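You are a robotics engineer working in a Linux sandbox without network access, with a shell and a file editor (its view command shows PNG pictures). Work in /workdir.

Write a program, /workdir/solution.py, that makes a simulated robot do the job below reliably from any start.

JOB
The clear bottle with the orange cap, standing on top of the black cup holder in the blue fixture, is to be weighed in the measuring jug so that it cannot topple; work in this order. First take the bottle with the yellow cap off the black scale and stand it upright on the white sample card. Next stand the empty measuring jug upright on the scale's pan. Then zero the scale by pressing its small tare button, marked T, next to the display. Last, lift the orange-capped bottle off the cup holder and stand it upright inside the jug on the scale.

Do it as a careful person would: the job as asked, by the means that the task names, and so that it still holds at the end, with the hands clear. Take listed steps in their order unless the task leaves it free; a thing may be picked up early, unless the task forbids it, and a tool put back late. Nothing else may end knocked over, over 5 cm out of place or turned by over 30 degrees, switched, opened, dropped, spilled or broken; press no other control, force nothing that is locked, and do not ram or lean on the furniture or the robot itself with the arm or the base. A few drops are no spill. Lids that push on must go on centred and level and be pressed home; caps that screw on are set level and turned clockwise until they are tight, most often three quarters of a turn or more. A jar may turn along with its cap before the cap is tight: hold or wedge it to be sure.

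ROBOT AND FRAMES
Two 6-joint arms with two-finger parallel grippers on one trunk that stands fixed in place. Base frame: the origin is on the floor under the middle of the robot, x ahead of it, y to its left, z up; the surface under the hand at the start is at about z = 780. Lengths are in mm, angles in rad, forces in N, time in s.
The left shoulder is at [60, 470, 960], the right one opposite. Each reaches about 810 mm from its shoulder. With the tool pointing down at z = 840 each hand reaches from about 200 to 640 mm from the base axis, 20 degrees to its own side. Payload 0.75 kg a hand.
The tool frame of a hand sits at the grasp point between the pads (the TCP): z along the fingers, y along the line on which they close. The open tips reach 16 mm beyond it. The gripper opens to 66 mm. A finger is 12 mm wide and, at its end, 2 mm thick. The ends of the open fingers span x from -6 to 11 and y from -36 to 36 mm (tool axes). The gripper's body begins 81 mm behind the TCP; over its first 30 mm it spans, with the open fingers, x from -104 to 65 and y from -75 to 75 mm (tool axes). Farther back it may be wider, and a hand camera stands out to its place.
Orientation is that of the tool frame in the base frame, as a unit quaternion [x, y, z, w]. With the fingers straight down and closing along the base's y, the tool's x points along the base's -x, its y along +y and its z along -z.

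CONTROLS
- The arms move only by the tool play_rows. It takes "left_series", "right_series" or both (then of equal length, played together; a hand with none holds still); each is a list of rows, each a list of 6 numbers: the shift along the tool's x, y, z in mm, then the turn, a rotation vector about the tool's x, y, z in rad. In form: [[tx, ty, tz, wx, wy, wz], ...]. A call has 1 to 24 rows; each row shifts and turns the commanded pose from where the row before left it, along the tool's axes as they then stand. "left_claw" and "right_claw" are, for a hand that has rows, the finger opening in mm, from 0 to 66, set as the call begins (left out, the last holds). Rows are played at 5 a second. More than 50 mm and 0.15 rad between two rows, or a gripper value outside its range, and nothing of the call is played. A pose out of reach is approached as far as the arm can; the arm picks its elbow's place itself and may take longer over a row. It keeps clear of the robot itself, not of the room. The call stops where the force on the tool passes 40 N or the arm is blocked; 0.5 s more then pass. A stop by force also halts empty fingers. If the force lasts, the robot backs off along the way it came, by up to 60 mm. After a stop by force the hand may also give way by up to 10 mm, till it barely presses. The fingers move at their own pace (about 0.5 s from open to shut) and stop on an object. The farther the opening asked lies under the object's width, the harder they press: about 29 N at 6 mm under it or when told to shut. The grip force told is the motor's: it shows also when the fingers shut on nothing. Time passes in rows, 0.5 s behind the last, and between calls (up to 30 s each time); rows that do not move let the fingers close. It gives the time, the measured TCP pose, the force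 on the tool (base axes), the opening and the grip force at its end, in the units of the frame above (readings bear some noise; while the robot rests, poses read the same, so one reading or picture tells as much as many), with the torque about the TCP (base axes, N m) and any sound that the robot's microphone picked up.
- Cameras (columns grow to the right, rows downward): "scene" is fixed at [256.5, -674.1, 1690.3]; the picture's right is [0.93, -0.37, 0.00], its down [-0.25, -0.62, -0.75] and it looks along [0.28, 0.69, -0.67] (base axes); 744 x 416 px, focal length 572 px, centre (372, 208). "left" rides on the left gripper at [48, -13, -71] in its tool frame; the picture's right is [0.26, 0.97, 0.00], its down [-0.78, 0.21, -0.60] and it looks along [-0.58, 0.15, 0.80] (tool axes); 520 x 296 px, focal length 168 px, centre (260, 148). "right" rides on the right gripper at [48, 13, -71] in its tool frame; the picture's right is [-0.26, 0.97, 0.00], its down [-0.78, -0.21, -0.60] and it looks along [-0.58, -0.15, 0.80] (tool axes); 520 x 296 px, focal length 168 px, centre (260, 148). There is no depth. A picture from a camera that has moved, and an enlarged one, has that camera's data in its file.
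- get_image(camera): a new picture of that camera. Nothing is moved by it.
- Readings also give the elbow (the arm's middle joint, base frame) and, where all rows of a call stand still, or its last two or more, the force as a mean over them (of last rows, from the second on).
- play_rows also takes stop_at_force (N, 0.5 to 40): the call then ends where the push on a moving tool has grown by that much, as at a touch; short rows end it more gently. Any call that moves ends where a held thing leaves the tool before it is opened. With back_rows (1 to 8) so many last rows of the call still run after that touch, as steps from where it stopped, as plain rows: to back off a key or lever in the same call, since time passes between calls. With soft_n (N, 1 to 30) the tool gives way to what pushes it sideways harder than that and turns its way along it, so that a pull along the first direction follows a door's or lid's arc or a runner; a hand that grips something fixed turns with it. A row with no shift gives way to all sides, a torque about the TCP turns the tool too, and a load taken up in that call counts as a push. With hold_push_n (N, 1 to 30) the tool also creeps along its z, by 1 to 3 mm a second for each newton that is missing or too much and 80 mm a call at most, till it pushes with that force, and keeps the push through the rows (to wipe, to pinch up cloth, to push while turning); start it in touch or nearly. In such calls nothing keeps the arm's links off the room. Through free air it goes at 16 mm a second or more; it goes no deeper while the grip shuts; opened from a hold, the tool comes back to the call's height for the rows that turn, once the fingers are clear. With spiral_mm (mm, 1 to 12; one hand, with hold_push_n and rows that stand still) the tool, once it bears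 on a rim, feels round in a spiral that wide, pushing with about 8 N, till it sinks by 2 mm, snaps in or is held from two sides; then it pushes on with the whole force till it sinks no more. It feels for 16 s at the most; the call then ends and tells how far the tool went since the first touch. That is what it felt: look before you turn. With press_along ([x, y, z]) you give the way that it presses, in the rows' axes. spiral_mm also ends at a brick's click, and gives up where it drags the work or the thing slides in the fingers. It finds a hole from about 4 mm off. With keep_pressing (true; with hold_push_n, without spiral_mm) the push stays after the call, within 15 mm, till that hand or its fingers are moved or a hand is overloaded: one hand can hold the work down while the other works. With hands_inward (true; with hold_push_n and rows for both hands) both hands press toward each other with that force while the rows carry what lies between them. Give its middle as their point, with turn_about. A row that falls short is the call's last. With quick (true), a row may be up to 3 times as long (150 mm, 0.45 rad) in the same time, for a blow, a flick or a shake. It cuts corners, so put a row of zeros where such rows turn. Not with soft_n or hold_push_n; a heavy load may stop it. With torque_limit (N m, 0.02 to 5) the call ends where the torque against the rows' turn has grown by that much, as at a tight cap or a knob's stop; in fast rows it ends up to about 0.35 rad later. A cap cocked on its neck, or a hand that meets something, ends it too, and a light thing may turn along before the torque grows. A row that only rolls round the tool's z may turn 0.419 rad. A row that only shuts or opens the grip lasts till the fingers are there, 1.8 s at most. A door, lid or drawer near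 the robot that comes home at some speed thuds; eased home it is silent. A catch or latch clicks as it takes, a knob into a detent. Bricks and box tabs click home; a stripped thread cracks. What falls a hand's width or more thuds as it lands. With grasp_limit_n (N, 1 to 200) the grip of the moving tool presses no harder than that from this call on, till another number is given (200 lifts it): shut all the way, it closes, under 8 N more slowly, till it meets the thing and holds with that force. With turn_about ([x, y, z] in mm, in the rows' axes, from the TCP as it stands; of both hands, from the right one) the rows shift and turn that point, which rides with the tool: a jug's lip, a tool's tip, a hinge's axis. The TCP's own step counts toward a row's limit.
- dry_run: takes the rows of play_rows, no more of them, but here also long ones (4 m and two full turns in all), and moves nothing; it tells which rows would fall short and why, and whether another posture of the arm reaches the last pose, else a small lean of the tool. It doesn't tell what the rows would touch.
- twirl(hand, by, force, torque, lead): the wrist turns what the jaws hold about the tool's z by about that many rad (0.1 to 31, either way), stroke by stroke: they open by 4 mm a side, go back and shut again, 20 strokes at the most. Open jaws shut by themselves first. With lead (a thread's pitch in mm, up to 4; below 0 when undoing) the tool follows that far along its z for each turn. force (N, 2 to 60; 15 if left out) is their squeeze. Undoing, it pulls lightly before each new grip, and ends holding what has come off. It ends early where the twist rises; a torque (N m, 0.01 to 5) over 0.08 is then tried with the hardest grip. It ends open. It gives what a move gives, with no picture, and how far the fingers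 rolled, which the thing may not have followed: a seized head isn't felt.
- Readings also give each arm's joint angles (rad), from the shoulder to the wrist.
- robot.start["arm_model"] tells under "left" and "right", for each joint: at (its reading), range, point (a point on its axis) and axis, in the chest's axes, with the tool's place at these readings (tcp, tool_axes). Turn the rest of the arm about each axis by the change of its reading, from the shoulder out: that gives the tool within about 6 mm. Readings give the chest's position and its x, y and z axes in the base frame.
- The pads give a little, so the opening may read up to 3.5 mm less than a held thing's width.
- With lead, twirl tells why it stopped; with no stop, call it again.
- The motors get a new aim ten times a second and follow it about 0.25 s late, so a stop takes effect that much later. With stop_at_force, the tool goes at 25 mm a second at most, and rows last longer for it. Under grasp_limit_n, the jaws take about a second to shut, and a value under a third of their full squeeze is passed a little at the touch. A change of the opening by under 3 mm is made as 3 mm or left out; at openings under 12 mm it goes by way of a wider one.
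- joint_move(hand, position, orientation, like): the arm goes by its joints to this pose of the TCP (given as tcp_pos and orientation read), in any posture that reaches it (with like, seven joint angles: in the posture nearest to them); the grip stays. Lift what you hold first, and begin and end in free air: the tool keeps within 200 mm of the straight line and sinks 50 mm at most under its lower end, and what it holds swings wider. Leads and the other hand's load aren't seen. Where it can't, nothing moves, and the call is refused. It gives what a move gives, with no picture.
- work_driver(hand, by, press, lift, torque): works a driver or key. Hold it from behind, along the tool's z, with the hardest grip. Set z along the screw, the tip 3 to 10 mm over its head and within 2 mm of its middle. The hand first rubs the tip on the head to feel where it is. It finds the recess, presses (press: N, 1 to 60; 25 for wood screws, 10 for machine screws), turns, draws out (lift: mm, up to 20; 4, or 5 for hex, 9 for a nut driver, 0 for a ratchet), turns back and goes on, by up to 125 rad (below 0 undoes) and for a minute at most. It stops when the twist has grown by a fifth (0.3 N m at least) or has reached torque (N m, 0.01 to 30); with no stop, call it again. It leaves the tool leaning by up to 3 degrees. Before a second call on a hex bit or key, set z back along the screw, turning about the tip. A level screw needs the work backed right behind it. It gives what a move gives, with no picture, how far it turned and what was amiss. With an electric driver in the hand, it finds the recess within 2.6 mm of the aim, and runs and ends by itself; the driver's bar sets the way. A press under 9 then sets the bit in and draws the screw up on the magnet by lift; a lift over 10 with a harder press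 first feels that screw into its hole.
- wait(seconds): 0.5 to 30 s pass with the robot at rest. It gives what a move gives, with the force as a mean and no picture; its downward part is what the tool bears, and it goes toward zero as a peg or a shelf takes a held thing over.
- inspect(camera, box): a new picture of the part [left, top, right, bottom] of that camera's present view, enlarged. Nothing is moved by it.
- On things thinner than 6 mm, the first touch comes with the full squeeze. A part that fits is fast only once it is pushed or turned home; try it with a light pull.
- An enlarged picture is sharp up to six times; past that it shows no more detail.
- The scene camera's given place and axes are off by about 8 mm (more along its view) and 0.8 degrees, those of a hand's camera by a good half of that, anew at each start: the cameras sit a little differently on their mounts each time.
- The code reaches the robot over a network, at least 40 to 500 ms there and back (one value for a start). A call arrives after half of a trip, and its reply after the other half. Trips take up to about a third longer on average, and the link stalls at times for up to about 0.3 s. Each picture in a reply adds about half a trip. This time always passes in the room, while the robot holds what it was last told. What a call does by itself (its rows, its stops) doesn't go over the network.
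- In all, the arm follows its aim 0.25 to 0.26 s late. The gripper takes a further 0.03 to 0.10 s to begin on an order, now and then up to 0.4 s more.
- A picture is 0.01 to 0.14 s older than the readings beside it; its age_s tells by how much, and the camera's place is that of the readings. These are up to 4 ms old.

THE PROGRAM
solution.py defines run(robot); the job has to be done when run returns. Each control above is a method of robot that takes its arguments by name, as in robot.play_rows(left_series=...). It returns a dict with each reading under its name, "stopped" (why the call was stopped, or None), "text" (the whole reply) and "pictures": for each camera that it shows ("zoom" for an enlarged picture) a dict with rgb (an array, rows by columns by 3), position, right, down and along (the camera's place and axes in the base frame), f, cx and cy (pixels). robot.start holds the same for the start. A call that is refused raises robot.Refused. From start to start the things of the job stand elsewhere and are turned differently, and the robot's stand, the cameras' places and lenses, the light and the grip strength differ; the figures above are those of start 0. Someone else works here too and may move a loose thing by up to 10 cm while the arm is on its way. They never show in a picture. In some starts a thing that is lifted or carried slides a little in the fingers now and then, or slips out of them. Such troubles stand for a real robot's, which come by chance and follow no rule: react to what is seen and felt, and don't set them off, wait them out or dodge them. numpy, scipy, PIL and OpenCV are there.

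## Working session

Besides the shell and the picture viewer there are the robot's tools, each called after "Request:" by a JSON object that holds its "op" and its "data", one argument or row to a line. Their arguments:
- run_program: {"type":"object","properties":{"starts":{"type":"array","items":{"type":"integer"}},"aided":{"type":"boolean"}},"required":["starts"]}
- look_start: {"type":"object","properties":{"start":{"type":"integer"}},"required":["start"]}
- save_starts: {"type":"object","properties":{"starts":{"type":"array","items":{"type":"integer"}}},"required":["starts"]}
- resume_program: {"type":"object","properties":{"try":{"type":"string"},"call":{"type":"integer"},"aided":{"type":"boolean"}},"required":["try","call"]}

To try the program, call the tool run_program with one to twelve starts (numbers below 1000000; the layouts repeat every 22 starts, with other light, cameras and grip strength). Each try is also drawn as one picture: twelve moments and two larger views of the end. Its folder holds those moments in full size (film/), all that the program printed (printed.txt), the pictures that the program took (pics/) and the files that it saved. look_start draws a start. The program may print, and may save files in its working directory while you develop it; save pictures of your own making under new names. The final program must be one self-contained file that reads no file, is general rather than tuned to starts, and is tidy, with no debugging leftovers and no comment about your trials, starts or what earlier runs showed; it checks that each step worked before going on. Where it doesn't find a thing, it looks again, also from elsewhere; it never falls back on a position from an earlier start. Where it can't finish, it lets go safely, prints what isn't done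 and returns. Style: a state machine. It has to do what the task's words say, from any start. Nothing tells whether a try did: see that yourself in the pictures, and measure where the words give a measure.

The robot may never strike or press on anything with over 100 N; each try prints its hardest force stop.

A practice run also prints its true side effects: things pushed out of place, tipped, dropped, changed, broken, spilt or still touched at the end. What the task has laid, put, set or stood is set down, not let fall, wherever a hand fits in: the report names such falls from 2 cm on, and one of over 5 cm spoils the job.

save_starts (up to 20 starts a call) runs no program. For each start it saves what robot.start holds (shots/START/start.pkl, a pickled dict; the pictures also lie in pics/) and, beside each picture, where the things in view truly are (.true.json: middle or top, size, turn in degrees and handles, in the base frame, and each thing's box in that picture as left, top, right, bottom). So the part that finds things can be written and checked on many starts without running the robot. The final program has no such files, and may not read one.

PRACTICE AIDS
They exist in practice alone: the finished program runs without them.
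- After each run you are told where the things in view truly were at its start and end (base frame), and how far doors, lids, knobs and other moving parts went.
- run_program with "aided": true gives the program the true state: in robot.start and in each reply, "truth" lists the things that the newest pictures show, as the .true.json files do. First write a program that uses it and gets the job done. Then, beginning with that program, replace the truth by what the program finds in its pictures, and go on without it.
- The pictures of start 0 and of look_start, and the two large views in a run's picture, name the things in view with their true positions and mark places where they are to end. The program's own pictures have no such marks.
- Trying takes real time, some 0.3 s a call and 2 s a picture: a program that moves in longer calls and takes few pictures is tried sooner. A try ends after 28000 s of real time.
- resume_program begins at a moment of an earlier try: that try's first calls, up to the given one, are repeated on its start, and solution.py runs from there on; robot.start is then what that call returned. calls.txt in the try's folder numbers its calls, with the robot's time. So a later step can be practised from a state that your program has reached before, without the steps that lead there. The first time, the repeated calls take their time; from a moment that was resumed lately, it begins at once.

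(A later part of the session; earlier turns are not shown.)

Request:
{"op": "run_program", "data": {
  "starts": [171,173,174,175,176,177,178,179,180,181,182,183],
  "aided": true
}}

```text
start 171: the program ran to its end; ended at 419 s after 252 calls; force stops 0; side effects: none; picture: runs/024_start171/film.png
truly, at the start (base frame, mm): spare bottle with the yellow cap middle [398.0, -312.0, 893.0], turned -90.0 degrees; test card top [571.0, 70.0, 782.0], turned 114.0 degrees; measuring jug middle [287.0, -54.0, 852.0], turned -177.0 degrees; bench scale pan top [398.0, -312.0, 798.0], turned -90.0 degrees; bench scale tare button middle [294.0, -367.0, 799.0], slid to -0.0 (shut 0.0, open 2.0); plastic bottle middle [768.0, -315.0, 1111.0], turned 102.0 degrees; bottle cap middle [398.0, -312.0, 983.0], turned -90.0 degrees; bottle cap middle [650.0, 378.0, 1000.0], turned -60.0 degrees; clamp lever middle [624.0, -295.0, 954.0], turned to 0.0 degrees (shut 0.0, open 75.0); sample bottle two middle [610.0, 498.0, 875.0], turned -98.0 degrees; bench scale middle [380.0, -312.0, 789.0], turned -90.0 degrees
truly, at the end (base frame, mm): spare bottle with the yellow cap middle [565.0, 77.0, 878.0], turned -68.0 degrees; test card top [572.0, 71.0, 782.0], turned 114.0 degrees; measuring jug middle [397.0, -306.0, 870.0], turned 108.0 degrees; bench scale tare button middle [294.0, -367.0, 799.0], slid to -0.0 (shut 0.0, open 2.0); plastic bottle middle [404.0, -316.0, 897.0], turned 113.0 degrees; bottle cap middle [404.0, -316.0, 987.0], turned 113.0 degrees; hex key middle [520.0, -510.0, 782.0], turned -70.0 degrees; sample bottle two middle [610.0, 498.0, 875.0], turned -98.0 degrees; bench scale middle [380.0, -312.0, 789.0], turned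 -90.0 degrees; spanner middle [505.0, -720.0, 784.0], turned -96.0 degrees
truly, parts that move: bench scale tare button slides from 0 (shut) to 2 (open) mm: -0 at the start, -0 to 2 on the way, -0 at the end; clamp lever turns from 0 (shut) to 75 (open) degrees: 0 at the start, 0 to 0 on the way, 0 at the end; front hold-down finger turns from 0 (shut) to 80 (open) degrees: 0 at the start, 0 to 0 on the way, 0 at the end; black star knob turns from 0 (shut) to 270 (open) degrees: 0 at the start, 0 to 0 on the way, 0 at the end; brass thumb screw turns from 0 (shut) to 360 (open) degrees: 0 at the start, 0 to 0 on the way, 0 at the end; front probe tip slides from 0 (shut) to 4 (open) mm: 3.2 at the start, 3.2 to 3.4 on the way, 3.4 at the end; rear hold-down finger turns from 0 (shut) to 80 (open) degrees: -0 at the start, -0 to -0 on the way, -0 at the end; rear steel lock screw turns from 0 (shut) to 180 (open) degrees: 0 at the start, 0 to 0 on the way, 0 at the end
The job is done.

start 173: the program ran to its end; ended at 488 s after 278 calls; force stops 0; side effects: none; picture: runs/024_start173/film.png
truly, at the start (base frame, mm): spare bottle with the yellow cap middle [398.0, -244.0, 893.0], turned -90.0 degrees; test card top [554.0, 42.0, 782.0], turned -27.0 degrees; measuring jug middle [357.0, 30.0, 852.0], turned 140.0 degrees; bench scale pan top [398.0, -244.0, 798.0], turned -90.0 degrees; bench scale tare button middle [294.0, -299.0, 799.0], slid to -0.0 (shut 0.0, open 2.0); plastic bottle middle [761.0, -350.0, 1111.0], turned 144.0 degrees; bottle cap middle [398.0, -244.0, 983.0], turned -90.0 degrees; bottle cap middle [650.0, 446.0, 1000.0], turned -60.0 degrees; sample bottle two middle [610.0, 566.0, 875.0], turned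 -98.0 degrees; bench scale middle [380.0, -244.0, 789.0], turned -90.0 degrees; clamp lever middle [624.0, -295.0, 954.0], turned to 0.0 degrees (shut 0.0, open 75.0); tall bottle middle [650.0, 446.0, 893.0], turned -60.0 degrees
truly, at the end (base frame, mm): spare bottle with the yellow cap middle [556.0, 41.0, 878.0], turned -78.0 degrees; test card top [554.0, 43.0, 782.0], turned -27.0 degrees; measuring jug middle [400.0, -227.0, 870.0], turned 90.0 degrees; plastic bottle middle [403.0, -243.0, 897.0], turned 168.0 degrees; bottle cap middle [403.0, -243.0, 987.0], turned 168.0 degrees; hex key middle [520.0, -510.0, 782.0], turned -70.0 degrees; spanner middle [505.0, -720.0, 784.0], turned -96.0 degrees
truly, parts that move: bench scale tare button slides from 0 (shut) to 2 (open) mm: -0 at the start, -0 to 2 on the way, -0 at the end; clamp lever turns from 0 (shut) to 75 (open) degrees: 0 at the start, 0 to 0 on the way, 0 at the end; front hold-down finger turns from 0 (shut) to 80 (open) degrees: 0 at the start, 0 to 0 on the way, 0 at the end; black star knob turns from 0 (shut) to 270 (open) degrees: 0 at the start, 0 to 0 on the way, 0 at the end; front probe tip slides from 0 (shut) to 4 (open) mm: 3.3 at the start, 3.3 to 3.4 on the way, 3.4 at the end; brass thumb screw turns from 0 (shut) to 360 (open) degrees: 0 at the start, 0 to 0 on the way, 0 at the end; left probe tip slides from 0 (shut) to 4 (open) mm: 3 at the start, 2.9 to 3 on the way, 2.9 at the end; rear hold-down finger turns from 0 (shut) to 80 (open) degrees: -0 at the start, -0 to -0 on the way, -0 at the end
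Setback in approach: the yellow-capped bottle is not seen where it was
The job is done.

start 174: the program ran to its end; ended at 537 s after 282 calls; force stops 0; side effects: none; picture: runs/024_start174/film.png
truly, at the start (base frame, mm): spare bottle with the yellow cap middle [311.0, -180.0, 893.0], turned -90.0 degrees; test card top [657.0, 111.0, 782.0], turned -11.0 degrees; measuring jug middle [351.0, 148.0, 852.0], turned -139.0 degrees; bench scale pan top [311.0, -180.0, 798.0], turned -90.0 degrees; plastic bottle middle [775.0, -351.0, 1111.0], turned 41.0 degrees; bottle cap middle [563.0, 510.0, 1000.0], turned -60.0 degrees; bottle cap middle [311.0, -180.0, 983.0], turned -90.0 degrees; tall bottle middle [563.0, 510.0, 893.0], turned -60.0 degrees; clamp lever middle [624.0, -345.0, 954.0], turned to 0.0 degrees (shut 0.0, open 75.0); sample bottle two middle [523.0, 630.0, 875.0], turned -98.0 degrees; front hold-down finger middle [696.0, -370.0, 1019.0], turned to 0.0 degrees (shut 0.0, open 80.0); black star knob middle [669.0, -326.0, 960.0], turned to 0.0 degrees (shut 0.0, open 270.0); hex key middle [520.0, -560.0, 782.0], turned -70.0 degrees
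truly, at the end (base frame, mm): spare bottle with the yellow cap middle [662.0, 111.0, 878.0], turned -52.0 degrees; test card top [657.0, 111.0, 782.0], turned -10.0 degrees; measuring jug middle [304.0, -162.0, 870.0], turned 119.0 degrees; plastic bottle middle [309.0, -172.0, 897.0], turned 81.0 degrees; bottle cap middle [563.0, 510.0, 1000.0], turned -60.0 degrees; tall bottle middle [563.0, 510.0, 893.0], turned -60.0 degrees; hex key middle [520.0, -560.0, 782.0], turned -70.0 degrees; bottle cap middle [309.0, -172.0, 987.0], turned 81.0 degrees; clamp lever middle [624.0, -345.0, 954.0], turned to 0.0 degrees (shut 0.0, open 75.0)
truly, parts that move: clamp lever turns from 0 (shut) to 75 (open) degrees: 0 at the start, 0 to 0 on the way, 0 at the end; front hold-down finger turns from 0 (shut) to 80 (open) degrees: 0 at the start, 0 to 0 on the way, 0 at the end; black star knob turns from 0 (shut) to 270 (open) degrees: 0 at the start, 0 to 0 on the way, 0 at the end; bench scale tare button slides from 0 (shut) to 2 (open) mm: -0 at the start, -0 to 2 on the way, -0 at the end; brass thumb screw turns from 0 (shut) to 360 (open) degrees: 0 at the start, 0 to 0 on the way, 0 at the end; front probe tip slides from 0 (shut) to 4 (open) mm: 3.3 at the start, 3.3 to 3.3 on the way, 3.3 at the end; left probe tip slides from 0 (shut) to 4 (open) mm: 3 at the start, 3 to 3 on the way, 3 at the end; rear hold-down finger turns from 0 (shut) to 80 (open) degrees: -0 at the start, -0 to -0 on the way, -0 at the end
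The job is done.

start 175: the program ran to its end; ended at 349 s after 220 calls; force stops 0; side effects: none; picture: runs/024_start175/film.png
truly, at the start (base frame, mm): spare bottle with the yellow cap middle [398.0, -23.0, 893.0], turned -90.0 degrees; test card top [569.0, 169.0, 782.0], turned -165.0 degrees; measuring jug middle [360.0, 305.0, 852.0], turned -27.0 degrees; bench scale pan top [398.0, -23.0, 798.0], turned -90.0 degrees; bench scale tare button middle [294.0, -78.0, 799.0], slid to -0.0 (shut 0.0, open 2.0); plastic bottle middle [767.0, -274.0, 1111.0], turned -121.0 degrees; jug top [347.0, 312.0, 784.0], turned -27.0 degrees; clamp lever middle [624.0, -295.0, 954.0], turned to 0.0 degrees (shut 0.0, open 75.0); bottle cap middle [650.0, 667.0, 1000.0], turned -60.0 degrees; hex key middle [520.0, -510.0, 782.0], turned -70.0 degrees; front hold-down finger middle [696.0, -320.0, 1019.0], turned to 0.0 degrees (shut 0.0, open 80.0)
truly, at the end (base frame, mm): spare bottle with the yellow cap middle [569.0, 166.0, 878.0], turned -65.0 degrees; test card top [569.0, 169.0, 782.0], turned -165.0 degrees; measuring jug middle [408.0, -39.0, 870.0], turned -51.0 degrees; bench scale tare button middle [294.0, -78.0, 799.0], slid to -0.0 (shut 0.0, open 2.0); plastic bottle middle [402.0, -23.0, 897.0], turned -84.0 degrees; hex key middle [520.0, -510.0, 782.0], turned -70.0 degrees; spanner middle [505.0, -720.0, 784.0], turned -96.0 degrees
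truly, parts that move: bench scale tare button slides from 0 (shut) to 2 (open) mm: -0 at the start, -0 to 2 on the way, -0 at the end; clamp lever turns from 0 (shut) to 75 (open) degrees: 0 at the start, 0 to 0 on the way, 0 at the end; front hold-down finger turns from 0 (shut) to 80 (open) degrees: 0 at the start, 0 to 0 on the way, 0 at the end; black star knob turns from 0 (shut) to 270 (open) degrees: 0 at the start, 0 to 0 on the way, 0 at the end; brass thumb screw turns from 0 (shut) to 360 (open) degrees: 0 at the start, 0 to 0 on the way, 0 at the end; front probe tip slides from 0 (shut) to 4 (open) mm: 3.2 at the start, 3.2 to 3.4 on the way, 3.4 at the end; rear hold-down finger turns from 0 (shut) to 80 (open) degrees: -0 at the start, -0 to -0 on the way, -0 at the end
The job is done.

start 176: the program ran to its end; ended at 322 s after 227 calls; force stops 0; side effects: none; picture: runs/024_start176/film.png
truly, at the start (base frame, mm): spare bottle with the yellow cap middle [398.0, 43.0, 893.0], turned -90.0 degrees; test card top [629.0, 194.0, 782.0], turned -140.0 degrees; measuring jug middle [388.0, 384.0, 852.0], turned 108.0 degrees; bench scale pan top [398.0, 43.0, 798.0], turned -90.0 degrees; bench scale tare button middle [294.0, -12.0, 799.0], slid to -0.0 (shut 0.0, open 2.0); plastic bottle middle [740.0, -281.0, 1111.0], turned 44.0 degrees; jug top [393.0, 370.0, 784.0], turned 108.0 degrees; hex key middle [520.0, -510.0, 782.0], turned -70.0 degrees; front hold-down finger middle [696.0, -320.0, 1019.0], turned to 0.0 degrees (shut 0.0, open 80.0)
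truly, at the end (base frame, mm): spare bottle with the yellow cap middle [631.0, 191.0, 878.0], turned -64.0 degrees; test card top [629.0, 194.0, 782.0], turned -140.0 degrees; measuring jug middle [395.0, 53.0, 870.0], turned 107.0 degrees; bench scale pan top [398.0, 43.0, 798.0], turned -90.0 degrees; bench scale tare button middle [294.0, -12.0, 799.0], slid to -0.0 (shut 0.0, open 2.0); plastic bottle middle [403.0, 46.0, 897.0], turned 84.0 degrees; jug top [399.0, 39.0, 802.0], turned 107.0 degrees; bottle cap middle [650.0, 733.0, 1000.0], turned -60.0 degrees
truly, parts that move: bench scale tare button slides from 0 (shut) to 2 (open) mm: -0 at the start, -0 to 2 on the way, -0 at the end; front hold-down finger turns from 0 (shut) to 80 (open) degrees: 0 at the start, 0 to 0 on the way, 0 at the end; clamp lever turns from 0 (shut) to 75 (open) degrees: 0 at the start, 0 to 0 on the way, 0 at the end; brass thumb screw turns from 0 (shut) to 360 (open) degrees: 0 at the start, 0 to 0 on the way, 0 at the end; black star knob turns from 0 (shut) to 270 (open) degrees: 0 at the start, 0 to 0 on the way, 0 at the end; front probe tip slides from 0 (shut) to 4 (open) mm: 3.2 at the start, 3.2 to 3.4 on the way, 3.4 at the end; rear hold-down finger turns from 0 (shut) to 80 (open) degrees: -0 at the start, -0 to -0 on the way, -0 at the end; rear steel lock screw turns from 0 (shut) to 180 (open) degrees: 0 at the start, 0 to 0 on the way, 0 at the end
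The job is done.

start 177: the program ran to its end; ended at 398 s after 231 calls; force stops 0; side effects: none; picture: runs/024_start177/film.png
truly, at the start (base frame, mm): spare bottle with the yellow cap middle [398.0, -79.0, 893.0], turned -90.0 degrees; test card top [702.0, 154.0, 782.0], turned 50.0 degrees; measuring jug middle [404.0, 172.0, 852.0], turned -23.0 degrees; bench scale pan top [398.0, -79.0, 798.0], turned -90.0 degrees; bench scale tare button middle [294.0, -134.0, 799.0], slid to -0.0 (shut 0.0, open 2.0); plastic bottle middle [749.0, -339.0, 1111.0], turned -122.0 degrees; clamp lever middle [624.0, -345.0, 954.0], turned to 0.0 degrees (shut 0.0, open 75.0); bottle cap middle [650.0, 611.0, 1000.0], turned -60.0 degrees; front hold-down finger middle [696.0, -370.0, 1019.0], turned to 0.0 degrees (shut 0.0, open 80.0); bottle cap middle [398.0, -79.0, 983.0], turned -90.0 degrees; black star knob middle [669.0, -326.0, 960.0], turned to 0.0 degrees (shut 0.0, open 270.0); hex key middle [520.0, -560.0, 782.0], turned -70.0 degrees
truly, at the end (base frame, mm): spare bottle with the yellow cap middle [697.0, 156.0, 878.0], turned -58.0 degrees; test card top [702.0, 154.0, 782.0], turned 50.0 degrees; measuring jug middle [410.0, -81.0, 870.0], turned -35.0 degrees; bench scale tare button middle [294.0, -134.0, 799.0], slid to -0.0 (shut 0.0, open 2.0); plastic bottle middle [400.0, -69.0, 897.0], turned -83.0 degrees; hex key middle [520.0, -560.0, 782.0], turned -70.0 degrees
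truly, parts that move: bench scale tare button slides from 0 (shut) to 2 (open) mm: -0 at the start, -0 to 2 on the way, -0 at the end; clamp lever turns from 0 (shut) to 75 (open) degrees: 0 at the start, 0 to 0 on the way, 0 at the end; front hold-down finger turns from 0 (shut) to 80 (open) degrees: 0 at the start, 0 to 0 on the way, 0 at the end; black star knob turns from 0 (shut) to 270 (open) degrees: 0 at the start, 0 to 0 on the way, 0 at the end; brass thumb screw turns from 0 (shut) to 360 (open) degrees: 0 at the start, 0 to 0 on the way, 0 at the end; front probe tip slides from 0 (shut) to 4 (open) mm: 3.2 at the start, 3.2 to 3.4 on the way, 3.4 at the end; rear hold-down finger turns from 0 (shut) to 80 (open) degrees: -0 at the start, -0 to -0 on the way, -0 at the end
The job is done.

start 178: the program ran to its end; ended at 404 s after 263 calls; force stops 0; side effects: none; picture: runs/024_start178/film.png
truly, at the start (base frame, mm): spare bottle with the yellow cap middle [398.0, -193.0, 893.0], turned -90.0 degrees; test card top [586.0, 161.0, 782.0], turned -14.0 degrees; measuring jug middle [367.0, 94.0, 852.0], turned -162.0 degrees; bench scale pan top [398.0, -193.0, 798.0], turned -90.0 degrees; bench scale tare button middle [294.0, -248.0, 799.0], slid to -0.0 (shut 0.0, open 2.0); plastic bottle middle [772.0, -377.0, 1111.0], turned 142.0 degrees; bottle cap middle [398.0, -193.0, 983.0], turned -90.0 degrees; bottle cap middle [650.0, 497.0, 1000.0], turned -60.0 degrees; bench scale middle [380.0, -193.0, 789.0], turned -90.0 degrees; tall bottle middle [650.0, 497.0, 893.0], turned -60.0 degrees
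truly, at the end (base frame, mm): spare bottle with the yellow cap middle [587.0, 158.0, 878.0], turned -57.0 degrees; test card top [587.0, 160.0, 782.0], turned -14.0 degrees; measuring jug middle [388.0, -183.0, 870.0], turned 141.0 degrees; plastic bottle middle [404.0, -190.0, 897.0], turned 173.0 degrees; hex key middle [520.0, -610.0, 782.0], turned -70.0 degrees; bottle cap middle [404.0, -190.0, 987.0], turned 173.0 degrees; clamp lever middle [624.0, -395.0, 954.0], turned to 0.0 degrees (shut 0.0, open 75.0)
truly, parts that move: bench scale tare button slides from 0 (shut) to 2 (open) mm: -0 at the start, -0 to 2 on the way, -0 at the end; clamp lever turns from 0 (shut) to 75 (open) degrees: 0 at the start, 0 to 0 on the way, 0 at the end; black star knob turns from 0 (shut) to 270 (open) degrees: 0 at the start, 0 to 0 on the way, 0 at the end; front hold-down finger turns from 0 (shut) to 80 (open) degrees: 0 at the start, 0 to 0 on the way, 0 at the end; front probe tip slides from 0 (shut) to 4 (open) mm: 3.2 at the start, 3.2 to 3.4 on the way, 3.4 at the end; brass thumb screw turns from 0 (shut) to 360 (open) degrees: 0 at the start, 0 to 0 on the way, 0 at the end; rear hold-down finger turns from 0 (shut) to 80 (open) degrees: -0 at the start, -0 to -0 on the way, -0 at the end
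The job is done.

start 179: the program ran to its end; ended at 411 s after 293 calls; force stops 0; side effects: none; picture: runs/024_start179/film.png
truly, at the start (base frame, mm): spare bottle with the yellow cap middle [398.0, -160.0, 893.0], turned -90.0 degrees; test card top [653.0, 239.0, 782.0], turned 48.0 degrees; measuring jug middle [320.0, 103.0, 852.0], turned -20.0 degrees; bench scale pan top [398.0, -160.0, 798.0], turned -90.0 degrees; bench scale tare button middle [294.0, -215.0, 799.0], slid to -0.0 (shut 0.0, open 2.0); plastic bottle middle [779.0, -402.0, 1111.0], turned -66.0 degrees; bottle cap middle [398.0, -160.0, 983.0], turned -90.0 degrees; bottle cap middle [650.0, 530.0, 1000.0], turned -60.0 degrees; clamp lever middle [624.0, -395.0, 954.0], turned to 0.0 degrees (shut 0.0, open 75.0); front hold-down finger middle [696.0, -420.0, 1019.0], turned to 0.0 degrees (shut 0.0, open 80.0); tall bottle middle [650.0, 530.0, 893.0], turned -60.0 degrees
truly, at the end (base frame, mm): spare bottle with the yellow cap middle [655.0, 238.0, 878.0], turned -49.0 degrees; test card top [653.0, 239.0, 782.0], turned 48.0 degrees; measuring jug middle [406.0, -166.0, 870.0], turned -16.0 degrees; bench scale tare button middle [294.0, -215.0, 799.0], slid to -0.0 (shut 0.0, open 2.0); plastic bottle middle [390.0, -160.0, 897.0], turned -29.0 degrees; hex key middle [520.0, -610.0, 782.0], turned -70.0 degrees; clamp lever middle [624.0, -395.0, 954.0], turned to 0.0 degrees (shut 0.0, open 75.0); bottle cap middle [650.0, 530.0, 1000.0], turned -60.0 degrees; brass thumb screw middle [636.0, -402.0, 921.0], turned to 0.0 degrees (shut 0.0, open 360.0); front hold-down finger middle [696.0, -420.0, 1019.0], turned to 0.0 degrees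 (shut 0.0, open 80.0); black star knob middle [669.0, -376.0, 960.0], turned to 0.0 degrees (shut 0.0, open 270.0); spanner middle [505.0, -820.0, 784.0], turned -96.0 degrees; sample bottle two middle [610.0, 650.0, 875.0], turned -98.0 degrees; tall bottle middle [650.0, 530.0, 893.0], turned -60.0 degrees
truly, parts that move: bench scale tare button slides from 0 (shut) to 2 (open) mm: -0 at the start, -0 to 2 on the way, -0 at the end; clamp lever turns from 0 (shut) to 75 (open) degrees: 0 at the start, 0 to 0 on the way, 0 at the end; front hold-down finger turns from 0 (shut) to 80 (open) degrees: 0 at the start, 0 to 0 on the way, 0 at the end; brass thumb screw turns from 0 (shut) to 360 (open) degrees: 0 at the start, 0 to 0 on the way, 0 at the end; black star knob turns from 0 (shut) to 270 (open) degrees: 0 at the start, 0 to 0 on the way, 0 at the end; front probe tip slides from 0 (shut) to 4 (open) mm: 3.2 at the start, 3.2 to 3.4 on the way, 3.4 at the end; rear hold-down finger turns from 0 (shut) to 80 (open) degrees: -0 at the start, -0 to -0 on the way, -0 at the end; rear steel lock screw turns from 0 (shut) to 180 (open) degrees: 0 at the start, 0 to 0 on the way, 0 at the end
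Setback in lift: the jug is not in the fingers
The job is done.

start 180: the program ran to its end; ended at 353 s after 232 calls; force stops 0; side effects: none; picture: runs/024_start180/film.png
truly, at the start (base frame, mm): spare bottle with the yellow cap middle [398.0, -74.0, 893.0], turned -90.0 degrees; test card top [719.0, 295.0, 782.0], turned 163.0 degrees; measuring jug middle [452.0, 290.0, 852.0], turned 80.0 degrees; bench scale pan top [398.0, -74.0, 798.0], turned -90.0 degrees; plastic bottle middle [759.0, -265.0, 1111.0], turned -2.0 degrees; bottle cap middle [650.0, 616.0, 1000.0], turned -60.0 degrees; clamp lever middle [624.0, -295.0, 954.0], turned to 0.0 degrees (shut 0.0, open 75.0); hex key middle [520.0, -510.0, 782.0], turned -70.0 degrees; bottle cap middle [398.0, -74.0, 983.0], turned -90.0 degrees; front hold-down finger middle [696.0, -320.0, 1019.0], turned to 0.0 degrees (shut 0.0, open 80.0)
truly, at the end (base frame, mm): spare bottle with the yellow cap middle [722.0, 290.0, 878.0], turned -48.0 degrees; measuring jug middle [390.0, -60.0, 870.0], turned 112.0 degrees; bench scale tare button middle [294.0, -129.0, 799.0], slid to -0.0 (shut 0.0, open 2.0); plastic bottle middle [398.0, -73.0, 897.0], turned 31.0 degrees; hex key middle [520.0, -510.0, 782.0], turned -70.0 degrees; spanner middle [505.0, -720.0, 784.0], turned -96.0 degrees
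truly, parts that move: clamp lever turns from 0 (shut) to 75 (open) degrees: 0 at the start, 0 to 0 on the way, 0 at the end; front hold-down finger turns from 0 (shut) to 80 (open) degrees: 0 at the start, 0 to 0 on the way, 0 at the end; bench scale tare button slides from 0 (shut) to 2 (open) mm: -0 at the start, -0 to 2 on the way, -0 at the end; black star knob turns from 0 (shut) to 270 (open) degrees: 0 at the start, 0 to 0 on the way, 0 at the end; brass thumb screw turns from 0 (shut) to 360 (open) degrees: 0 at the start, 0 to 0 on the way, 0 at the end; rear hold-down finger turns from 0 (shut) to 80 (open) degrees: -0 at the start, -0 to -0 on the way, -0 at the end; front probe tip slides from 0 (shut) to 4 (open) mm: 3.4 at the start, 3.4 to 3.4 on the way, 3.4 at the end
The job is done.

start 181: the program ran to its end; ended at 359 s after 241 calls; force stops 0; side effects: none; picture: runs/024_start181/film.png
truly, at the start (base frame, mm): spare bottle with the yellow cap middle [398.0, -185.0, 893.0], turned -90.0 degrees; test card top [702.0, 168.0, 782.0], turned -136.0 degrees; measuring jug middle [443.0, 29.0, 852.0], turned -56.0 degrees; bench scale pan top [398.0, -185.0, 798.0], turned -90.0 degrees; bench scale tare button middle [294.0, -240.0, 799.0], slid to -0.0 (shut 0.0, open 2.0); plastic bottle middle [739.0, -288.0, 1111.0], turned 38.0 degrees; jug top [435.0, 41.0, 784.0], turned -56.0 degrees; bottle cap middle [398.0, -185.0, 983.0], turned -90.0 degrees; bottle cap middle [650.0, 505.0, 1000.0], turned -60.0 degrees; hex key middle [520.0, -510.0, 782.0], turned -70.0 degrees; front hold-down finger middle [696.0, -320.0, 1019.0], turned to 0.0 degrees (shut 0.0, open 80.0); tall bottle middle [650.0, 505.0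, 893.0], turned -60.0 degrees
truly, at the end (base frame, mm): spare bottle with the yellow cap middle [695.0, 166.0, 878.0], turned -53.0 degrees; test card top [703.0, 167.0, 782.0], turned -136.0 degrees; measuring jug middle [403.0, -197.0, 870.0], turned -70.0 degrees; bench scale tare button middle [294.0, -240.0, 799.0], slid to -0.0 (shut 0.0, open 2.0); plastic bottle middle [400.0, -184.0, 897.0], turned 63.0 degrees; bottle cap middle [650.0, 505.0, 1000.0], turned -60.0 degrees; sample bottle two middle [610.0, 625.0, 875.0], turned -98.0 degrees
truly, parts that move: bench scale tare button slides from 0 (shut) to 2 (open) mm: -0 at the start, -0 to 2 on the way, -0 at the end; front hold-down finger turns from 0 (shut) to 80 (open) degrees: 0 at the start, 0 to 0 on the way, 0 at the end; clamp lever turns from 0 (shut) to 75 (open) degrees: 0 at the start, 0 to 0 on the way, 0 at the end; brass thumb screw turns from 0 (shut) to 360 (open) degrees: 0 at the start, 0 to 0 on the way, 0 at the end; black star knob turns from 0 (shut) to 270 (open) degrees: 0 at the start, 0 to 0 on the way, 0 at the end; front probe tip slides from 0 (shut) to 4 (open) mm: 3.2 at the start, 3.2 to 3.4 on the way, 3.4 at the end; left probe tip slides from 0 (shut) to 4 (open) mm: 3 at the start, 3 to 3 on the way, 3 at the end; rear hold-down finger turns from 0 (shut) to 80 (open) degrees: -0 at the start, -0 to -0 on the way, -0 at the end
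The job is done.

start 182: the program ran to its end; ended at 330 s after 228 calls; force stops 0; side effects: none; picture: runs/024_start182/film.png
truly, at the start (base frame, mm): spare bottle with the yellow cap middle [398.0, 42.0, 893.0], turned -90.0 degrees; test card top [604.0, 304.0, 782.0], turned -1.0 degrees; measuring jug middle [331.0, 248.0, 852.0], turned 16.0 degrees; bench scale pan top [398.0, 42.0, 798.0], turned -90.0 degrees; bench scale tare button middle [294.0, -13.0, 799.0], slid to -0.0 (shut 0.0, open 2.0); plastic bottle middle [755.0, -318.0, 1111.0], turned -102.0 degrees; jug top [317.0, 244.0, 784.0], turned 16.0 degrees; bottle cap middle [398.0, 42.0, 983.0], turned -90.0 degrees; clamp lever middle [624.0, -295.0, 954.0], turned to 0.0 degrees (shut 0.0, open 75.0); hex key middle [520.0, -510.0, 782.0], turned -70.0 degrees; brass thumb screw middle [636.0, -302.0, 921.0], turned to 0.0 degrees (shut 0.0, open 360.0); front hold-down finger middle [696.0, -320.0, 1019.0], turned to 0.0 degrees (shut 0.0, open 80.0)
truly, at the end (base frame, mm): spare bottle with the yellow cap middle [606.0, 302.0, 878.0], turned -55.0 degrees; test card top [604.0, 304.0, 782.0], turned -1.0 degrees; measuring jug middle [418.0, 39.0, 870.0], turned -12.0 degrees; bench scale pan top [398.0, 42.0, 798.0], turned -90.0 degrees; bench scale tare button middle [294.0, -13.0, 799.0], slid to -0.0 (shut 0.0, open 2.0); plastic bottle middle [410.0, 52.0, 897.0], turned -58.0 degrees; jug top [403.0, 42.0, 802.0], turned -12.0 degrees; bottle cap middle [650.0, 732.0, 1000.0], turned -60.0 degrees; bottle cap middle [606.0, 302.0, 967.0], turned -55.0 degrees
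truly, parts that move: bench scale tare button slides from 0 (shut) to 2 (open) mm: -0 at the start, -0 to 2 on the way, -0 at the end; clamp lever turns from 0 (shut) to 75 (open) degrees: 0 at the start, 0 to 0 on the way, 0 at the end; brass thumb screw turns from 0 (shut) to 360 (open) degrees: 0 at the start, 0 to 0 on the way, 0 at the end; front hold-down finger turns from 0 (shut) to 80 (open) degrees: 0 at the start, 0 to 0 on the way, 0 at the end; black star knob turns from 0 (shut) to 270 (open) degrees: 0 at the start, 0 to 0 on the way, 0 at the end; front probe tip slides from 0 (shut) to 4 (open) mm: 3.2 at the start, 3.2 to 3.4 on the way, 3.4 at the end; rear hold-down finger turns from 0 (shut) to 80 (open) degrees: -0 at the start, -0 to -0 on the way, -0 at the end; rear steel lock screw turns from 0 (shut) to 180 (open) degrees: 0 at the start, 0 to 0 on the way, 0 at the end
The job is done.

start 183: the program ran to its end; ended at 378 s after 262 calls; force stops 0; side effects: none; picture: runs/024_start183/film.png
truly, at the start (base frame, mm): spare bottle with the yellow cap middle [337.0, -130.0, 893.0], turned -90.0 degrees; test card top [501.0, 238.0, 782.0], turned 54.0 degrees; measuring jug middle [303.0, 208.0, 852.0], turned 110.0 degrees; bench scale pan top [337.0, -130.0, 798.0], turned -90.0 degrees; plastic bottle middle [771.0, -307.0, 1111.0], turned -127.0 degrees; bottle cap middle [589.0, 560.0, 1000.0], turned -60.0 degrees; bottle cap middle [337.0, -130.0, 983.0], turned -90.0 degrees; tall bottle middle [589.0, 560.0, 893.0], turned -60.0 degrees; clamp lever middle [624.0, -295.0, 954.0], turned to 0.0 degrees (shut 0.0, open 75.0); hex key middle [520.0, -510.0, 782.0], turned -70.0 degrees; sample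 bottle two middle [549.0, 680.0, 875.0], turned -98.0 degrees; front hold-down finger middle [696.0, -320.0, 1019.0], turned to 0.0 degrees (shut 0.0, open 80.0)
truly, at the end (base frame, mm): spare bottle with the yellow cap middle [501.0, 241.0, 878.0], turned -53.0 degrees; test card top [501.0, 238.0, 782.0], turned 54.0 degrees; measuring jug middle [325.0, -117.0, 870.0], turned 123.0 degrees; bench scale tare button middle [233.0, -185.0, 799.0], slid to -0.0 (shut 0.0, open 2.0); plastic bottle middle [337.0, -127.0, 897.0], turned -90.0 degrees; hex key middle [520.0, -510.0, 782.0], turned -70.0 degrees; bottle cap middle [501.0, 241.0, 967.0], turned -53.0 degrees; spanner middle [505.0, -720.0, 784.0], turned -96.0 degrees
truly, parts that move: clamp lever turns from 0 (shut) to 75 (open) degrees: 0 at the start, 0 to 0 on the way, 0 at the end; front hold-down finger turns from 0 (shut) to 80 (open) degrees: 0 at the start, 0 to 0 on the way, 0 at the end; bench scale tare button slides from 0 (shut) to 2 (open) mm: -0 at the start, -0 to 2 on the way, -0 at the end; black star knob turns from 0 (shut) to 270 (open) degrees: 0 at the start, 0 to 0 on the way, 0 at the end; front probe tip slides from 0 (shut) to 4 (open) mm: 3.2 at the start, 3.2 to 3.3 on the way, 3.3 at the end; brass thumb screw turns from 0 (shut) to 360 (open) degrees: 0 at the start, 0 to 0 on the way, 0 at the end; left probe tip slides from 0 (shut) to 4 (open) mm: 3 at the start, 3 to 3 on the way, 3 at the end; rear hold-down finger turns from 0 (shut) to 80 (open) degrees: -0 at the start, -0 to -0 on the way, -0 at the end
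The job is done.
```

```bash
cd /workdir; python3 w/rep.py 024 | cut -c1-450; awk '/^== pick_up J/{n++} n>=1 && /^== carry J/{exit} n>=1' runs/024_start179/log.txt | grep -v "^    new\|^    err" | cut -c1-170 | head -70
```

```text
024_start171 Y9 J9 O4 calibrate@13 apY@43 pk li ca pd apJ@97 pk MOVED J in pick_up [27, -49, 0, 0, 0] apJ@109 pk li TILT J 5 in lift SLID J [9, -1, -10, 5, 0] ca pd aim@140 tare@154 <click> apO@175 pk li ca pd review@242 "ok" t419 n252 cpu94 Fmax23
024_start173 Y1 J3 O3 calibrate@13 apY@45 pk li ca pd apJ@94 pk li ca pd aim@137 tare@153 <click> apO@172 pk li ca pd apY@242 "!approach: the yellow-capped bottle is not seen where it was" recover@249 search@255 review@266 "ok" t488 n278 cpu160 Fmax25
024_start174 Y5 J5 O3 calibrate@8 apY@37 pk li ca pd apJ@82 pk li ca TILT J 5 in carry pd aim@131 apJ@136 pk li ca pd aim@171 tare@186 <click> apO@210 pk li ca pd review@278 "ok" t536 n282 cpu69 Fmax35
024_start175 Y3 J4 O5 calibrate@8 apY@36 pk li ca pd apJ@68 pk li ca pd aim@108 tare@123 <click> apO@147 pk li ca pd review@216 "ok" t349 n220 cpu55 Fmax35
024_start176 Y2 J4 O7 calibrate@8 apY@40 pk li ca pd apJ@79 pk li ca pd aim@115 tare@134 <click> apO@153 pk li ca pd review@222 "ok" t322 n227 cpu69 Fmax23
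024_start177 Y5 J6 O4 calibrate@8 apY@37 pk li ca pd apJ@84 pk li ca pd aim@126 tare@141 <click> apO@164 pk li ca pd review@227 "ok" t397 n231 cpu55 Fmax23
024_start178 Y4 J2 O4 calibrate@8 apY@38 pk li ca pd apJ@95 pk MOVED J in pick_up [47, -43, 0, 0, 0] MOVED J in pick_up [7, -6, 0, 0, 0] apJ@114 pk li ca TILT J 5 in carry pd aim@155 tare@169 <click> apO@188 pk li ca pd review@259 "ok" t404 n263 cpu56 Fmax27
024_start179 Y2 J6 O3 calibrate@8 apY@41 pk li ca pd apJ@103 pk li TILT J 19 in lift SLID J [-4, -21, -16, 18, 8] "!lift: the jug is not in the fingers" recover@126 MOVED J in recover [-6, 33, -25, -16, -19] apJ@139 pk li ca pd aim@182 tare@197 <click> apO@220 pk li ca pd review@289 "ok" t411 n293 cpu78 Fmax25
024_start180 Y4 J3 O3 calibrate@8 apY@36 pk li ca pd apJ@77 pk li ca pd TILT J 5 in release apJ@117 aim@124 tare@140 <click> apO@161 pk li ca pd review@227 "ok" t352 n232 cpu64 Fmax24
024_start181 Y7 J3 O3 calibrate@8 apY@39 pk li ca SLID Y [-3, 4, -5, 0, 0] pd apJ@96 pk li ca pd aim@142 tare@157 <click> apO@176 pk li ca pd review@236 "ok" t359 n241 cpu72 Fmax25
024_start182 Y3 J5 O12 calibrate@8 apY@37 pk li ca pd apJ@72 pk li ca pd aim@111 tare@129 <click> apO@153 pk li ca pd review@223 "ok" t330 n228 cpu57 Fmax23
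024_start183 Y3 J5 O5 calibrate@8 apY@39 pk li ca pd apJ@89 apJ@96 apJ@102 apJ@107 pk li ca pd aim@148 tare@167 <click> apO@187 pk li ca pd review@257 "ok" t377 n262 cpu76 Fmax24
== pick_up J t=145 call=114 cpu=43 
   glide r [326.0, 56.0, 948.0] p30 t-45 miss [-1.7 -3.5 -4. ] w 65.9 c 116 q3 1.17 F 8
   glide r [326.0, 56.0, 948.0] p30 t-45 miss [ 0.2  0.8 -0.9] w 65.9 c 118 q3 1.15 F 24
  look None c 119 seen  Js-0.70/1.0
    at S[413, -256, 798, 90] C[652, 242, 782, 51] J[306, 110, 925, 341] Y[653, 241, 965, 0] O[780, -399, 1200, 0]
   glide r [326.0, 56.0, 926.0] p30 t-45 miss [0.2 1.3 2.5] w 65.9 c 120 q3 1.19 F 8
   glide r [326.0, 56.0, 914.0] p30 t-45 miss [0.8 0.1 0.2] w 65.9 c 122 q3 1.21 F 10
      truth J [317.0, 104.0, 853.0, -16.0, 1.0, 779.0] 
      inhand J [5, 48, -61, 1, 3] tcp [327.0, 57.0, 914.0] t 161.6 c 123 gf 33.0
   claw 0.0 3.2 miss [ 1.   0.9 -0. ]
== lift J t=162 call=123 cpu=43 
      truth J [315.0, 102.0, 854.0, -16.0, 1.0, 781.0] 
      truth J [316.0, 101.0, 886.0, -16.0, 0.0, 813.0] 
   glide r [326.0, 56.0, 954.0] p30 t-45 miss [ 0.1 -0.7 -7. ] w 3.2 c 125 q3 1.14 F 11
      truth J [319.0, 82.0, 877.0, -10.0, 19.0, 777.0] 
      inhand J [1, 27, -77, 19, 11] tcp [327.0, 56.0, 954.0] t 165.5 c 126 gf 1.5
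   glide r [326.0, 56.0, 954.0] p30 t-45 miss [ 0.4 -0.1  0.5] w 10.8 c 126 q3 1.14 F 10
PRINT Setback in lift: the jug is not in the fingers
== recover J t=166 call=126 cpu=43 
      truth J [313.0, 115.0, 852.0, -26.0, 0.0, 780.0] 
   claw 12.8 12.3 miss [ 2.8 -0.5  8.2]
   claw 17.8 18.2 miss [2.7 0.3 9.7]
   claw 66.0 65.9 miss [ 2.2  1.  10.8]
   glide r [326.0, 56.0, 988.0] p30 t-45 miss [-1.4  1.3  6.2] w 65.9 c 130 q3 1.05 F 9
   glide r [254.0, -86.0, 1120.0] p30 t-45 miss [-0.5 -1.9  2.4] w 65.9 c 133 q3 1.48 F 16
   jump r [359.0, -609.0, 1120.0] p0 t0 miss [1.4 0.5 2.3]
   jump l [278.0, 571.0, 1120.0] p0 t0 miss [-0.5 -0.9  3.5]
    put S [ 294.3 -158.3  798.4    0.1]
    put J [300.6 123.4 925.2 334.1]
  look None c 139 seen SJYO Ss+2.34/1.0 Sz+2.08/1.0 Cs-1.82/1.0 Js+1.77/1.0 Jz+1.39/1.0
    at S[294, -158, 798, 0] C[652, 242, 782, 51] J[301, 123, 925, 334] Y[653, 241, 965, 0] O[781, -399, 1200, 0]
== approach J t=184 call=139 cpu=48 
   jump r [236.0, -77.0, 1120.0] p30 t-45 miss [-0.4 -1.5 -4.7]
   glide r [296.0, 58.0, 995.0] p30 t-45 miss [1.4 0.5 0.7] w 65.9 c 146 q3 1.1 F 19
  look right c 148 seen JYO Ss-0.98/1.0 Cs-1.83/1.0 Js-0.57/1.0 Sh-0.68/0.8 Ch-1.20/0.9 Jh+0.78/0.7 Yh+1.07/1.0
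    at S[294, -158, 798, 0] C[652, 242, 782, 51] J[301, 124, 925, 335] Y[654, 241, 965, 0] O[781, -399, 1200, 0]
== pick_up J t=203 call=148 cpu=53 
   glide r [322.0, 70.0, 947.0] p30 t-45 miss [-0.4 -0.4  0.2] w 65.9 c 150 q3 1.09 F 10
  look None c 151 seen  Js-0.70/1.0
    at S[294, -158, 798, 0] C[652, 242, 782, 51] J[301, 124, 925, 335] Y[654, 241, 965, 0] O[781, -399, 1200, 0]
   glide r [322.0, 70.0, 925.0] p30 t-45 miss [1.2 0.1 0.1] w 65.9 c 152 q3 1.12 F 9
   glide r [322.0, 70.0, 913.0] p30 t-45 miss [-0.3  0.3 -1.1] w 65.9 c 153 q3 1.13 F 6
      truth J [309.0, 117.0, 854.0, -21.0, 2.0, 779.0] 
      inhand J [4, 48, -55, 2, 5] tcp [321.0, 70.0, 909.0] t 217.1 c 154 gf 33.3
   claw 0.0 4.8 miss [-0.5  0.3 -4.1]
== lift J t=217 call=154 cpu=54 
      truth J [309.0, 115.0, 888.0, -21.0, 1.0, 815.0] 
   glide r [322.0, 70.0, 953.0] p30 t-45 miss [-0.8 -0.4 -9.4] w 4.8 c 155 q3 1.06 F 11
      truth J [309.0, 116.0, 899.0, -21.0, 2.0, 825.0] 
   glide r [322.0, 70.0, 953.0] p30 t-45 miss [-1.3 -0.   1. ] w 4.8 c 156 q3 1.06 F 10
```

```bash
cd /workdir; grep -n "^==\|put S\|  look\|    at " runs/024_start179/log.txt | cut -c1-200 | sed -n 18,45p; echo; grep -c "put S" runs/01[789]*/log.txt runs/02[0234]*/log.txt | grep -v ":1$"; echo; grep -c "put C" runs/01[789]*/log.txt runs/02[0234]*/log.txt | grep -v ":1$"
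```

```text
57:== approach Y t=59 call=41 cpu=34 
61:  look left c 50 seen SJYO Cs-1.22/1.0 Yh+1.31/1.0 Oh-0.73/1.0
63:    at S[296, -156, 798, 0] C[656, 245, 782, 51] J[308, 112, 925, 340] Y[400, -156, 981, 0] O[781, -398, 1200, 0]
65:== pick_up Y t=75 call=50 cpu=35 
67:  look None c 56 seen Y 
69:    at S[296, -156, 798, 0] C[656, 245, 782, 51] J[308, 112, 925, 340] Y[400, -156, 981, 0] O[781, -398, 1200, 0]
74:== lift Y t=87 call=61 cpu=35 
80:== carry Y t=90 call=64 cpu=36 
100:  look None c 78 seen SCJO 
102:    at S[296, -156, 798, 0] C[656, 245, 782, 51] J[308, 112, 925, 340] O[781, -398, 1200, 0]
103:== put_down Y t=103 call=78 cpu=36 
128:  look left c 103 seen SCJYO Ys+1.93/1.0 Yz+1.43/1.0 Yh+1.34/1.0
130:    at S[294, -157, 798, 0] C[652, 243, 782, 51] J[307, 111, 925, 340] Y[653, 241, 965, 0] O[778, -398, 1200, 0]
132:== approach J t=126 call=103 cpu=38 
137:    put S [ 408.9 -247.5  798.4   89.7]
138:  look right c 114 seen SCJYO Ss-0.97/1.0 Cs-1.83/1.0 Js-0.57/1.0 Sh+0.76/0.6 Ch+1.05/0.7 Jh+0.80/0.7 Yh+1.02/1.0
140:    at S[413, -256, 798, 90] C[652, 242, 782, 51] J[306, 110, 925, 341] Y[653, 241, 965, 0] O[780, -399, 1200, 0]
142:== pick_up J t=145 call=114 cpu=43 
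145:  look None c 119 seen  Js-0.70/1.0
147:    at S[413, -256, 798, 90] C[652, 242, 782, 51] J[306, 110, 925, 341] Y[653, 241, 965, 0] O[780, -399, 1200, 0]
153:== lift J t=162 call=123 cpu=43 
161:== recover J t=166 call=126 cpu=43 
170:    put S [ 294.3 -158.3  798.4    0.1]
172:  look None c 139 seen SJYO Ss+2.34/1.0 Sz+2.08/1.0 Cs-1.82/1.0 Js+1.77/1.0 Jz+1.39/1.0
174:    at S[294, -158, 798, 0] C[652, 242, 782, 51] J[301, 123, 925, 334] Y[653, 241, 965, 0] O[781, -399, 1200, 0]
175:== approach J t=184 call=139 cpu=48 
178:  look right c 148 seen JYO Ss-0.98/1.0 Cs-1.83/1.0 Js-0.57/1.0 Sh-0.68/0.8 Ch-1.20/0.9 Jh+0.78/0.7 Yh+1.07/1.0
180:    at S[294, -158, 798, 0] C[652, 242, 782, 51] J[301, 124, 925, 335] Y[654, 241, 965, 0] O[781, -399, 1200, 0]

runs/024_start179/log.txt:3

runs/019_start140/log.txt:3
runs/020_start145/log.txt:3
runs/022_start158/log.txt:8
```

```bash
cd /workdir; awk '/^== put_down O/{p=1} p' runs/024_start173/log.txt | grep "^==\|put \|  look\|    at \|PRINT" | cut -c1-200; echo; awk '/^== put_down J/{p=1} /^== tare/{exit} p' runs/024_start174/log.txt | grep "^==\|put \|  look\|    at \|PRINT\|truth J" | cut -c1-200 | head -32
```

```text
== put_down O t=373 call=213 cpu=133 
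    put O [ 402.2 -238.2  985.5   23.7]
    put Y [673.9 212.4 963.5  11.8]
  look right c 242 seen CYO Ss-0.93/1.0 Js-0.43/1.0 Ys-0.48/1.0 Os+1.89/1.0 Oz+1.33/1.0 Jh-0.28/0.0 Yh+0.88/0.7 Oh+0.84/1.0
    at S[294, -242, 798, 0] C[553, 45, 782, 157] J[401, -238, 943, 91] Y[670, 207, 964, 12] O[402, -237, 985, 0]
== approach Y t=410 call=242 cpu=137 
  look left c 249 seen CO Ss-0.92/1.0 Js-0.60/1.0 Ys-0.14/1.0 Yh-0.00/1.0
    at S[294, -242, 798, 0] C[553, 45, 782, 157] J[401, -238, 943, 91] Y[670, 207, 964, 12] O[402, -237, 985, 0]
PRINT Setback in approach: the yellow-capped bottle is not seen where it was
== recover Y t=430 call=249 cpu=139 
  look None c 255 seen CO Ss-0.93/1.0 Js-0.37/1.0 Ys-0.71/1.0
    at S[294, -242, 798, 0] C[553, 45, 782, 157] J[401, -238, 943, 91] O[402, -237, 985, 0]
== search Y t=444 call=255 cpu=141 
  look None c 258 seen CO Ss-0.93/1.0 Js-0.42/1.0 Ys-0.68/1.0
    at S[294, -242, 798, 0] C[553, 45, 782, 157] J[401, -238, 943, 91] O[402, -237, 985, 0]
  look left c 262 seen CO Ss-0.93/1.0 Js-0.38/1.0 Ys-0.69/1.0 Sh-0.91/0.8 Ch-1.14/1.0 Jh-0.91/0.0 Yh-0.54/1.0 Oh+1.19/1.0
    at S[294, -242, 798, 0] C[554, 45, 782, 157] J[402, -238, 943, 91] O[403, -237, 986, 0]
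    put Y [553.3  41.  965.5   0. ]
  look left c 266 seen SCYO Ss-0.92/1.0 Js-0.54/1.0 Ys-0.67/1.0 Sh+1.17/0.9 Ch-1.23/1.0 Jh-0.53/0.0 Yh+1.00/0.8 Oh+0.69/0.7
    at S[295, -242, 798, 0] C[554, 45, 782, 157] J[402, -238, 943, 91] Y[554, 40, 965, 0] O[403, -237, 986, 0]
== review - t=461 call=266 cpu=152 
  look None c 269 seen CO Ss-0.92/1.0 Js-0.40/1.0 Ys-0.51/1.0
    at S[295, -242, 798, 0] C[554, 45, 782, 157] J[402, -238, 943, 91] Y[554, 40, 965, 0] O[403, -237, 986, 0]
  look left c 273 seen CYO Ss-0.93/1.0 Js-0.40/1.0 Ys-0.48/1.0 Sh-0.70/0.6 Ch-1.25/1.0 Jh-0.28/0.2 Yh+1.55/1.0
    at S[295, -242, 798, 0] C[554, 45, 782, 157] J[402, -238, 943, 91] Y[557, 40, 965, 0] O[403, -237, 986, 0]
  look left c 277 seen SCJO Ss-0.92/1.0 Js-0.51/1.0 Ys-0.52/1.0 Sh+1.28/1.0 Ch-0.69/1.0 Jh+1.00/1.0 Yh-0.00/1.0 Oh+1.33/1.0
    at S[295, -242, 798, 0] C[554, 45, 782, 157] J[402, -239, 943, 91] Y[557, 40, 965, 0] O[403, -238, 986, 0]
PRINT The job is done.

== put_down J t=233 call=113 cpu=38 
      truth J [296.0, -181.0, 903.0, -170.0, 4.0, 825.0] 
      truth J [292.0, -180.0, 889.0, -169.0, 5.0, 811.0] 
      truth J [293.0, -180.0, 886.0, -170.0, 5.0, 807.0] 
      truth J [294.0, -181.0, 882.0, -170.0, 5.0, 804.0] 
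      truth J [294.0, -181.0, 879.0, -170.0, 5.0, 801.0] 
      truth J [294.0, -180.0, 877.0, -170.0, 5.0, 798.0] 
      truth J [294.0, -180.0, 874.0, -170.0, 5.0, 795.0] 
    put J [ 310.6 -179.1  943.2  -21.1]
      truth J [292.0, -181.0, 872.0, -168.0, 2.0, 796.0] 
      truth J [295.0, -181.0, 871.0, -171.0, 0.0, 798.0] 
  look right c 131 seen SCJYO Js+1.88/1.0 Jz+1.49/1.0 Ch-0.70/1.0 Jh+0.65/0.4 Yh-0.00/0.0 Oh-0.70/1.0
    at S[208, -179, 798, -1] C[658, 110, 782, 173] J[310, -179, 943, 331] Y[663, 111, 966, 0] O[776, -350, 1200, 0]
== aim - t=259 call=131 cpu=42 
  look right c 136 seen SCJYO Sh-0.57/0.9 Jh+0.66/0.7 Oh-0.00/0.9
    at S[208, -179, 798, -1] C[658, 110, 782, 173] J[310, -179, 943, 195] Y[663, 111, 966, 0] O[775, -350, 1200, 0]
== approach J t=274 call=136 cpu=46 
  look right c 141 seen SCJYO Sh+0.76/0.6 Ch-1.20/1.0 Jh+1.06/0.8 Yh+1.27/1.0
    at S[208, -179, 798, -1] C[658, 110, 782, 173] J[310, -179, 943, 188] Y[663, 111, 966, 0] O[775, -349, 1200, 0]
== pick_up J t=288 call=141 cpu=48 
  look None c 143 seen J 
    at S[208, -179, 798, -1] C[658, 110, 782, 173] J[310, -179, 943, 188] Y[663, 111, 966, 0] O[775, -349, 1200, 0]
      truth J [294.0, -183.0, 871.0, -175.0, 1.0, 797.0] 
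== lift J t=301 call=146 cpu=49 
      truth J [292.0, -185.0, 908.0, -175.0, 1.0, 834.0] 
== carry J t=304 call=147 cpu=49 
      truth J [292.0, -183.0, 913.0, -175.0, 0.0, 840.0] 
      truth J [300.0, -173.0, 909.0, 128.0, 1.0, 835.0] 
      truth J [301.0, -167.0, 909.0, 120.0, 0.0, 836.0] 
  look None c 152 seen SCYO Ss+1.43/1.0 Sz+1.69/1.0
    at S[208, -179, 798, 0] C[658, 110, 782, 173] Y[663, 111, 966, 0] O[775, -349, 1200, 0]
== put_down J t=312 call=152 cpu=50 
```

```bash
cd /workdir; awk '/^== put_down J/{exit} 1' runs/024_start174/log.txt | grep "^==\|put J\|  look\|    at \|PRINT" | sed 's/S\[[^]]*\] C\[[^]]*\] //; s/ [YO]\[[^]]*\]//g; s/ [SCYO][szh][+-][0-9./-]*//g' | cut -c1-200 | paste -sd' ' | fold -w 220; grep "truth J" runs/024_start174/log.txt | head -2; ls runs/024_start174 | head -60 | paste -sd' '
```

```text
PRINT fault None == survey - t=0 call=0 cpu=1      put J [369.8 161.1 925.2 219.9]   look None c 8 seen SCJYO Js+1.75/1.0 Jz+1.27/1.0     at J[365, 160, 925, 220] == calibrate - t=3 call=8 cpu=15    look left c 14 seen S
CJYO Jh+1.58/1.0     at J[359, 155, 925, 220]   look left c 18 seen SCJYO Jh-0.54/0.3     at J[358, 154, 925, 220]   look left c 22 seen SCJYO Jh+1.29/0.8     at J[358, 154, 925, 220]   look right c 29 seen SCJYO Jh+1.29
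/1.0     at J[360, 154, 925, 220]   look right c 33 seen SCJYO Jh+1.11/1.0     at J[361, 154, 925, 220]   look right c 37 seen SCJYO Jh+1.30/1.0     at J[361, 154, 925, 220] == approach Y t=71 call=37 cpu=30    look left
 c 44 seen SCJYO     at J[361, 155, 925, 220] == pick_up Y t=90 call=44 cpu=31    look None c 49 seen      at J[361, 155, 925, 220] == lift Y t=105 call=52 cpu=32  == carry Y t=109 call=54 cpu=32    look None c 62 seen C
JO     at J[361, 155, 925, 220] == put_down Y t=126 call=62 cpu=33    look left c 82 seen CJYO     at J[361, 156, 925, 220] == approach J t=155 call=82 cpu=35    look right c 90 seen SCJYO Jh+0.73/0.4     at J[362, 157, 
925, 12] == pick_up J t=181 call=90 cpu=36    look None c 98 seen J Js+1.75/1.0 Jz+1.34/1.0     at J[362, 157, 925, 221] == lift J t=206 call=103 cpu=38  == carry J t=211 call=105 cpu=38    look None c 113 seen SCYO     
 at
      truth J [351.0, 148.0, 852.0, -139.0, 0.0, 780.0] 
      truth J [350.0, 146.0, 855.0, -137.0, 4.0, 778.0] 
calls.txt film film.png ink210.png log.txt pics printed.txt solution.py v003_scene.pkl v004_scene_z.pkl v005_scene_z.pkl v006_scene_z.pkl v007_scene_z.pkl v008_scene_z.pkl v009_left.pkl v013_scene.pkl v014_left.pkl v017_scene.pkl v018_left.pkl v021_scene.pkl v022_left.pkl v025_right.pkl v028_scene.pkl v029_right.pkl v032_scene.pkl v033_right.pkl v036_scene.pkl v037_right.pkl v043_scene.pkl v044_left.pkl v048_scene.pkl v049_scene_z.pkl v062_scene.pkl v080_scene.pkl v081_scene_z.pkl v082_left.pkl v089_scene.pkl v090_right.pkl v097_scene.pkl v098_scene_z.pkl v113_scene.pkl v129_scene.pkl v130_scene_z.pkl v131_right.pkl v135_scene.pkl v136_right.pkl v140_scene.pkl v141_right.pkl v143_scene.pkl v151_scene.pkl v152_scene_z.pkl v169_scene.pkl v170_scene_z.pkl v171_right.pkl v176_scene.pkl v177_right.pkl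 v185_scene.pkl v186_right.pkl v207_scene.pkl v208_right.pkl
```

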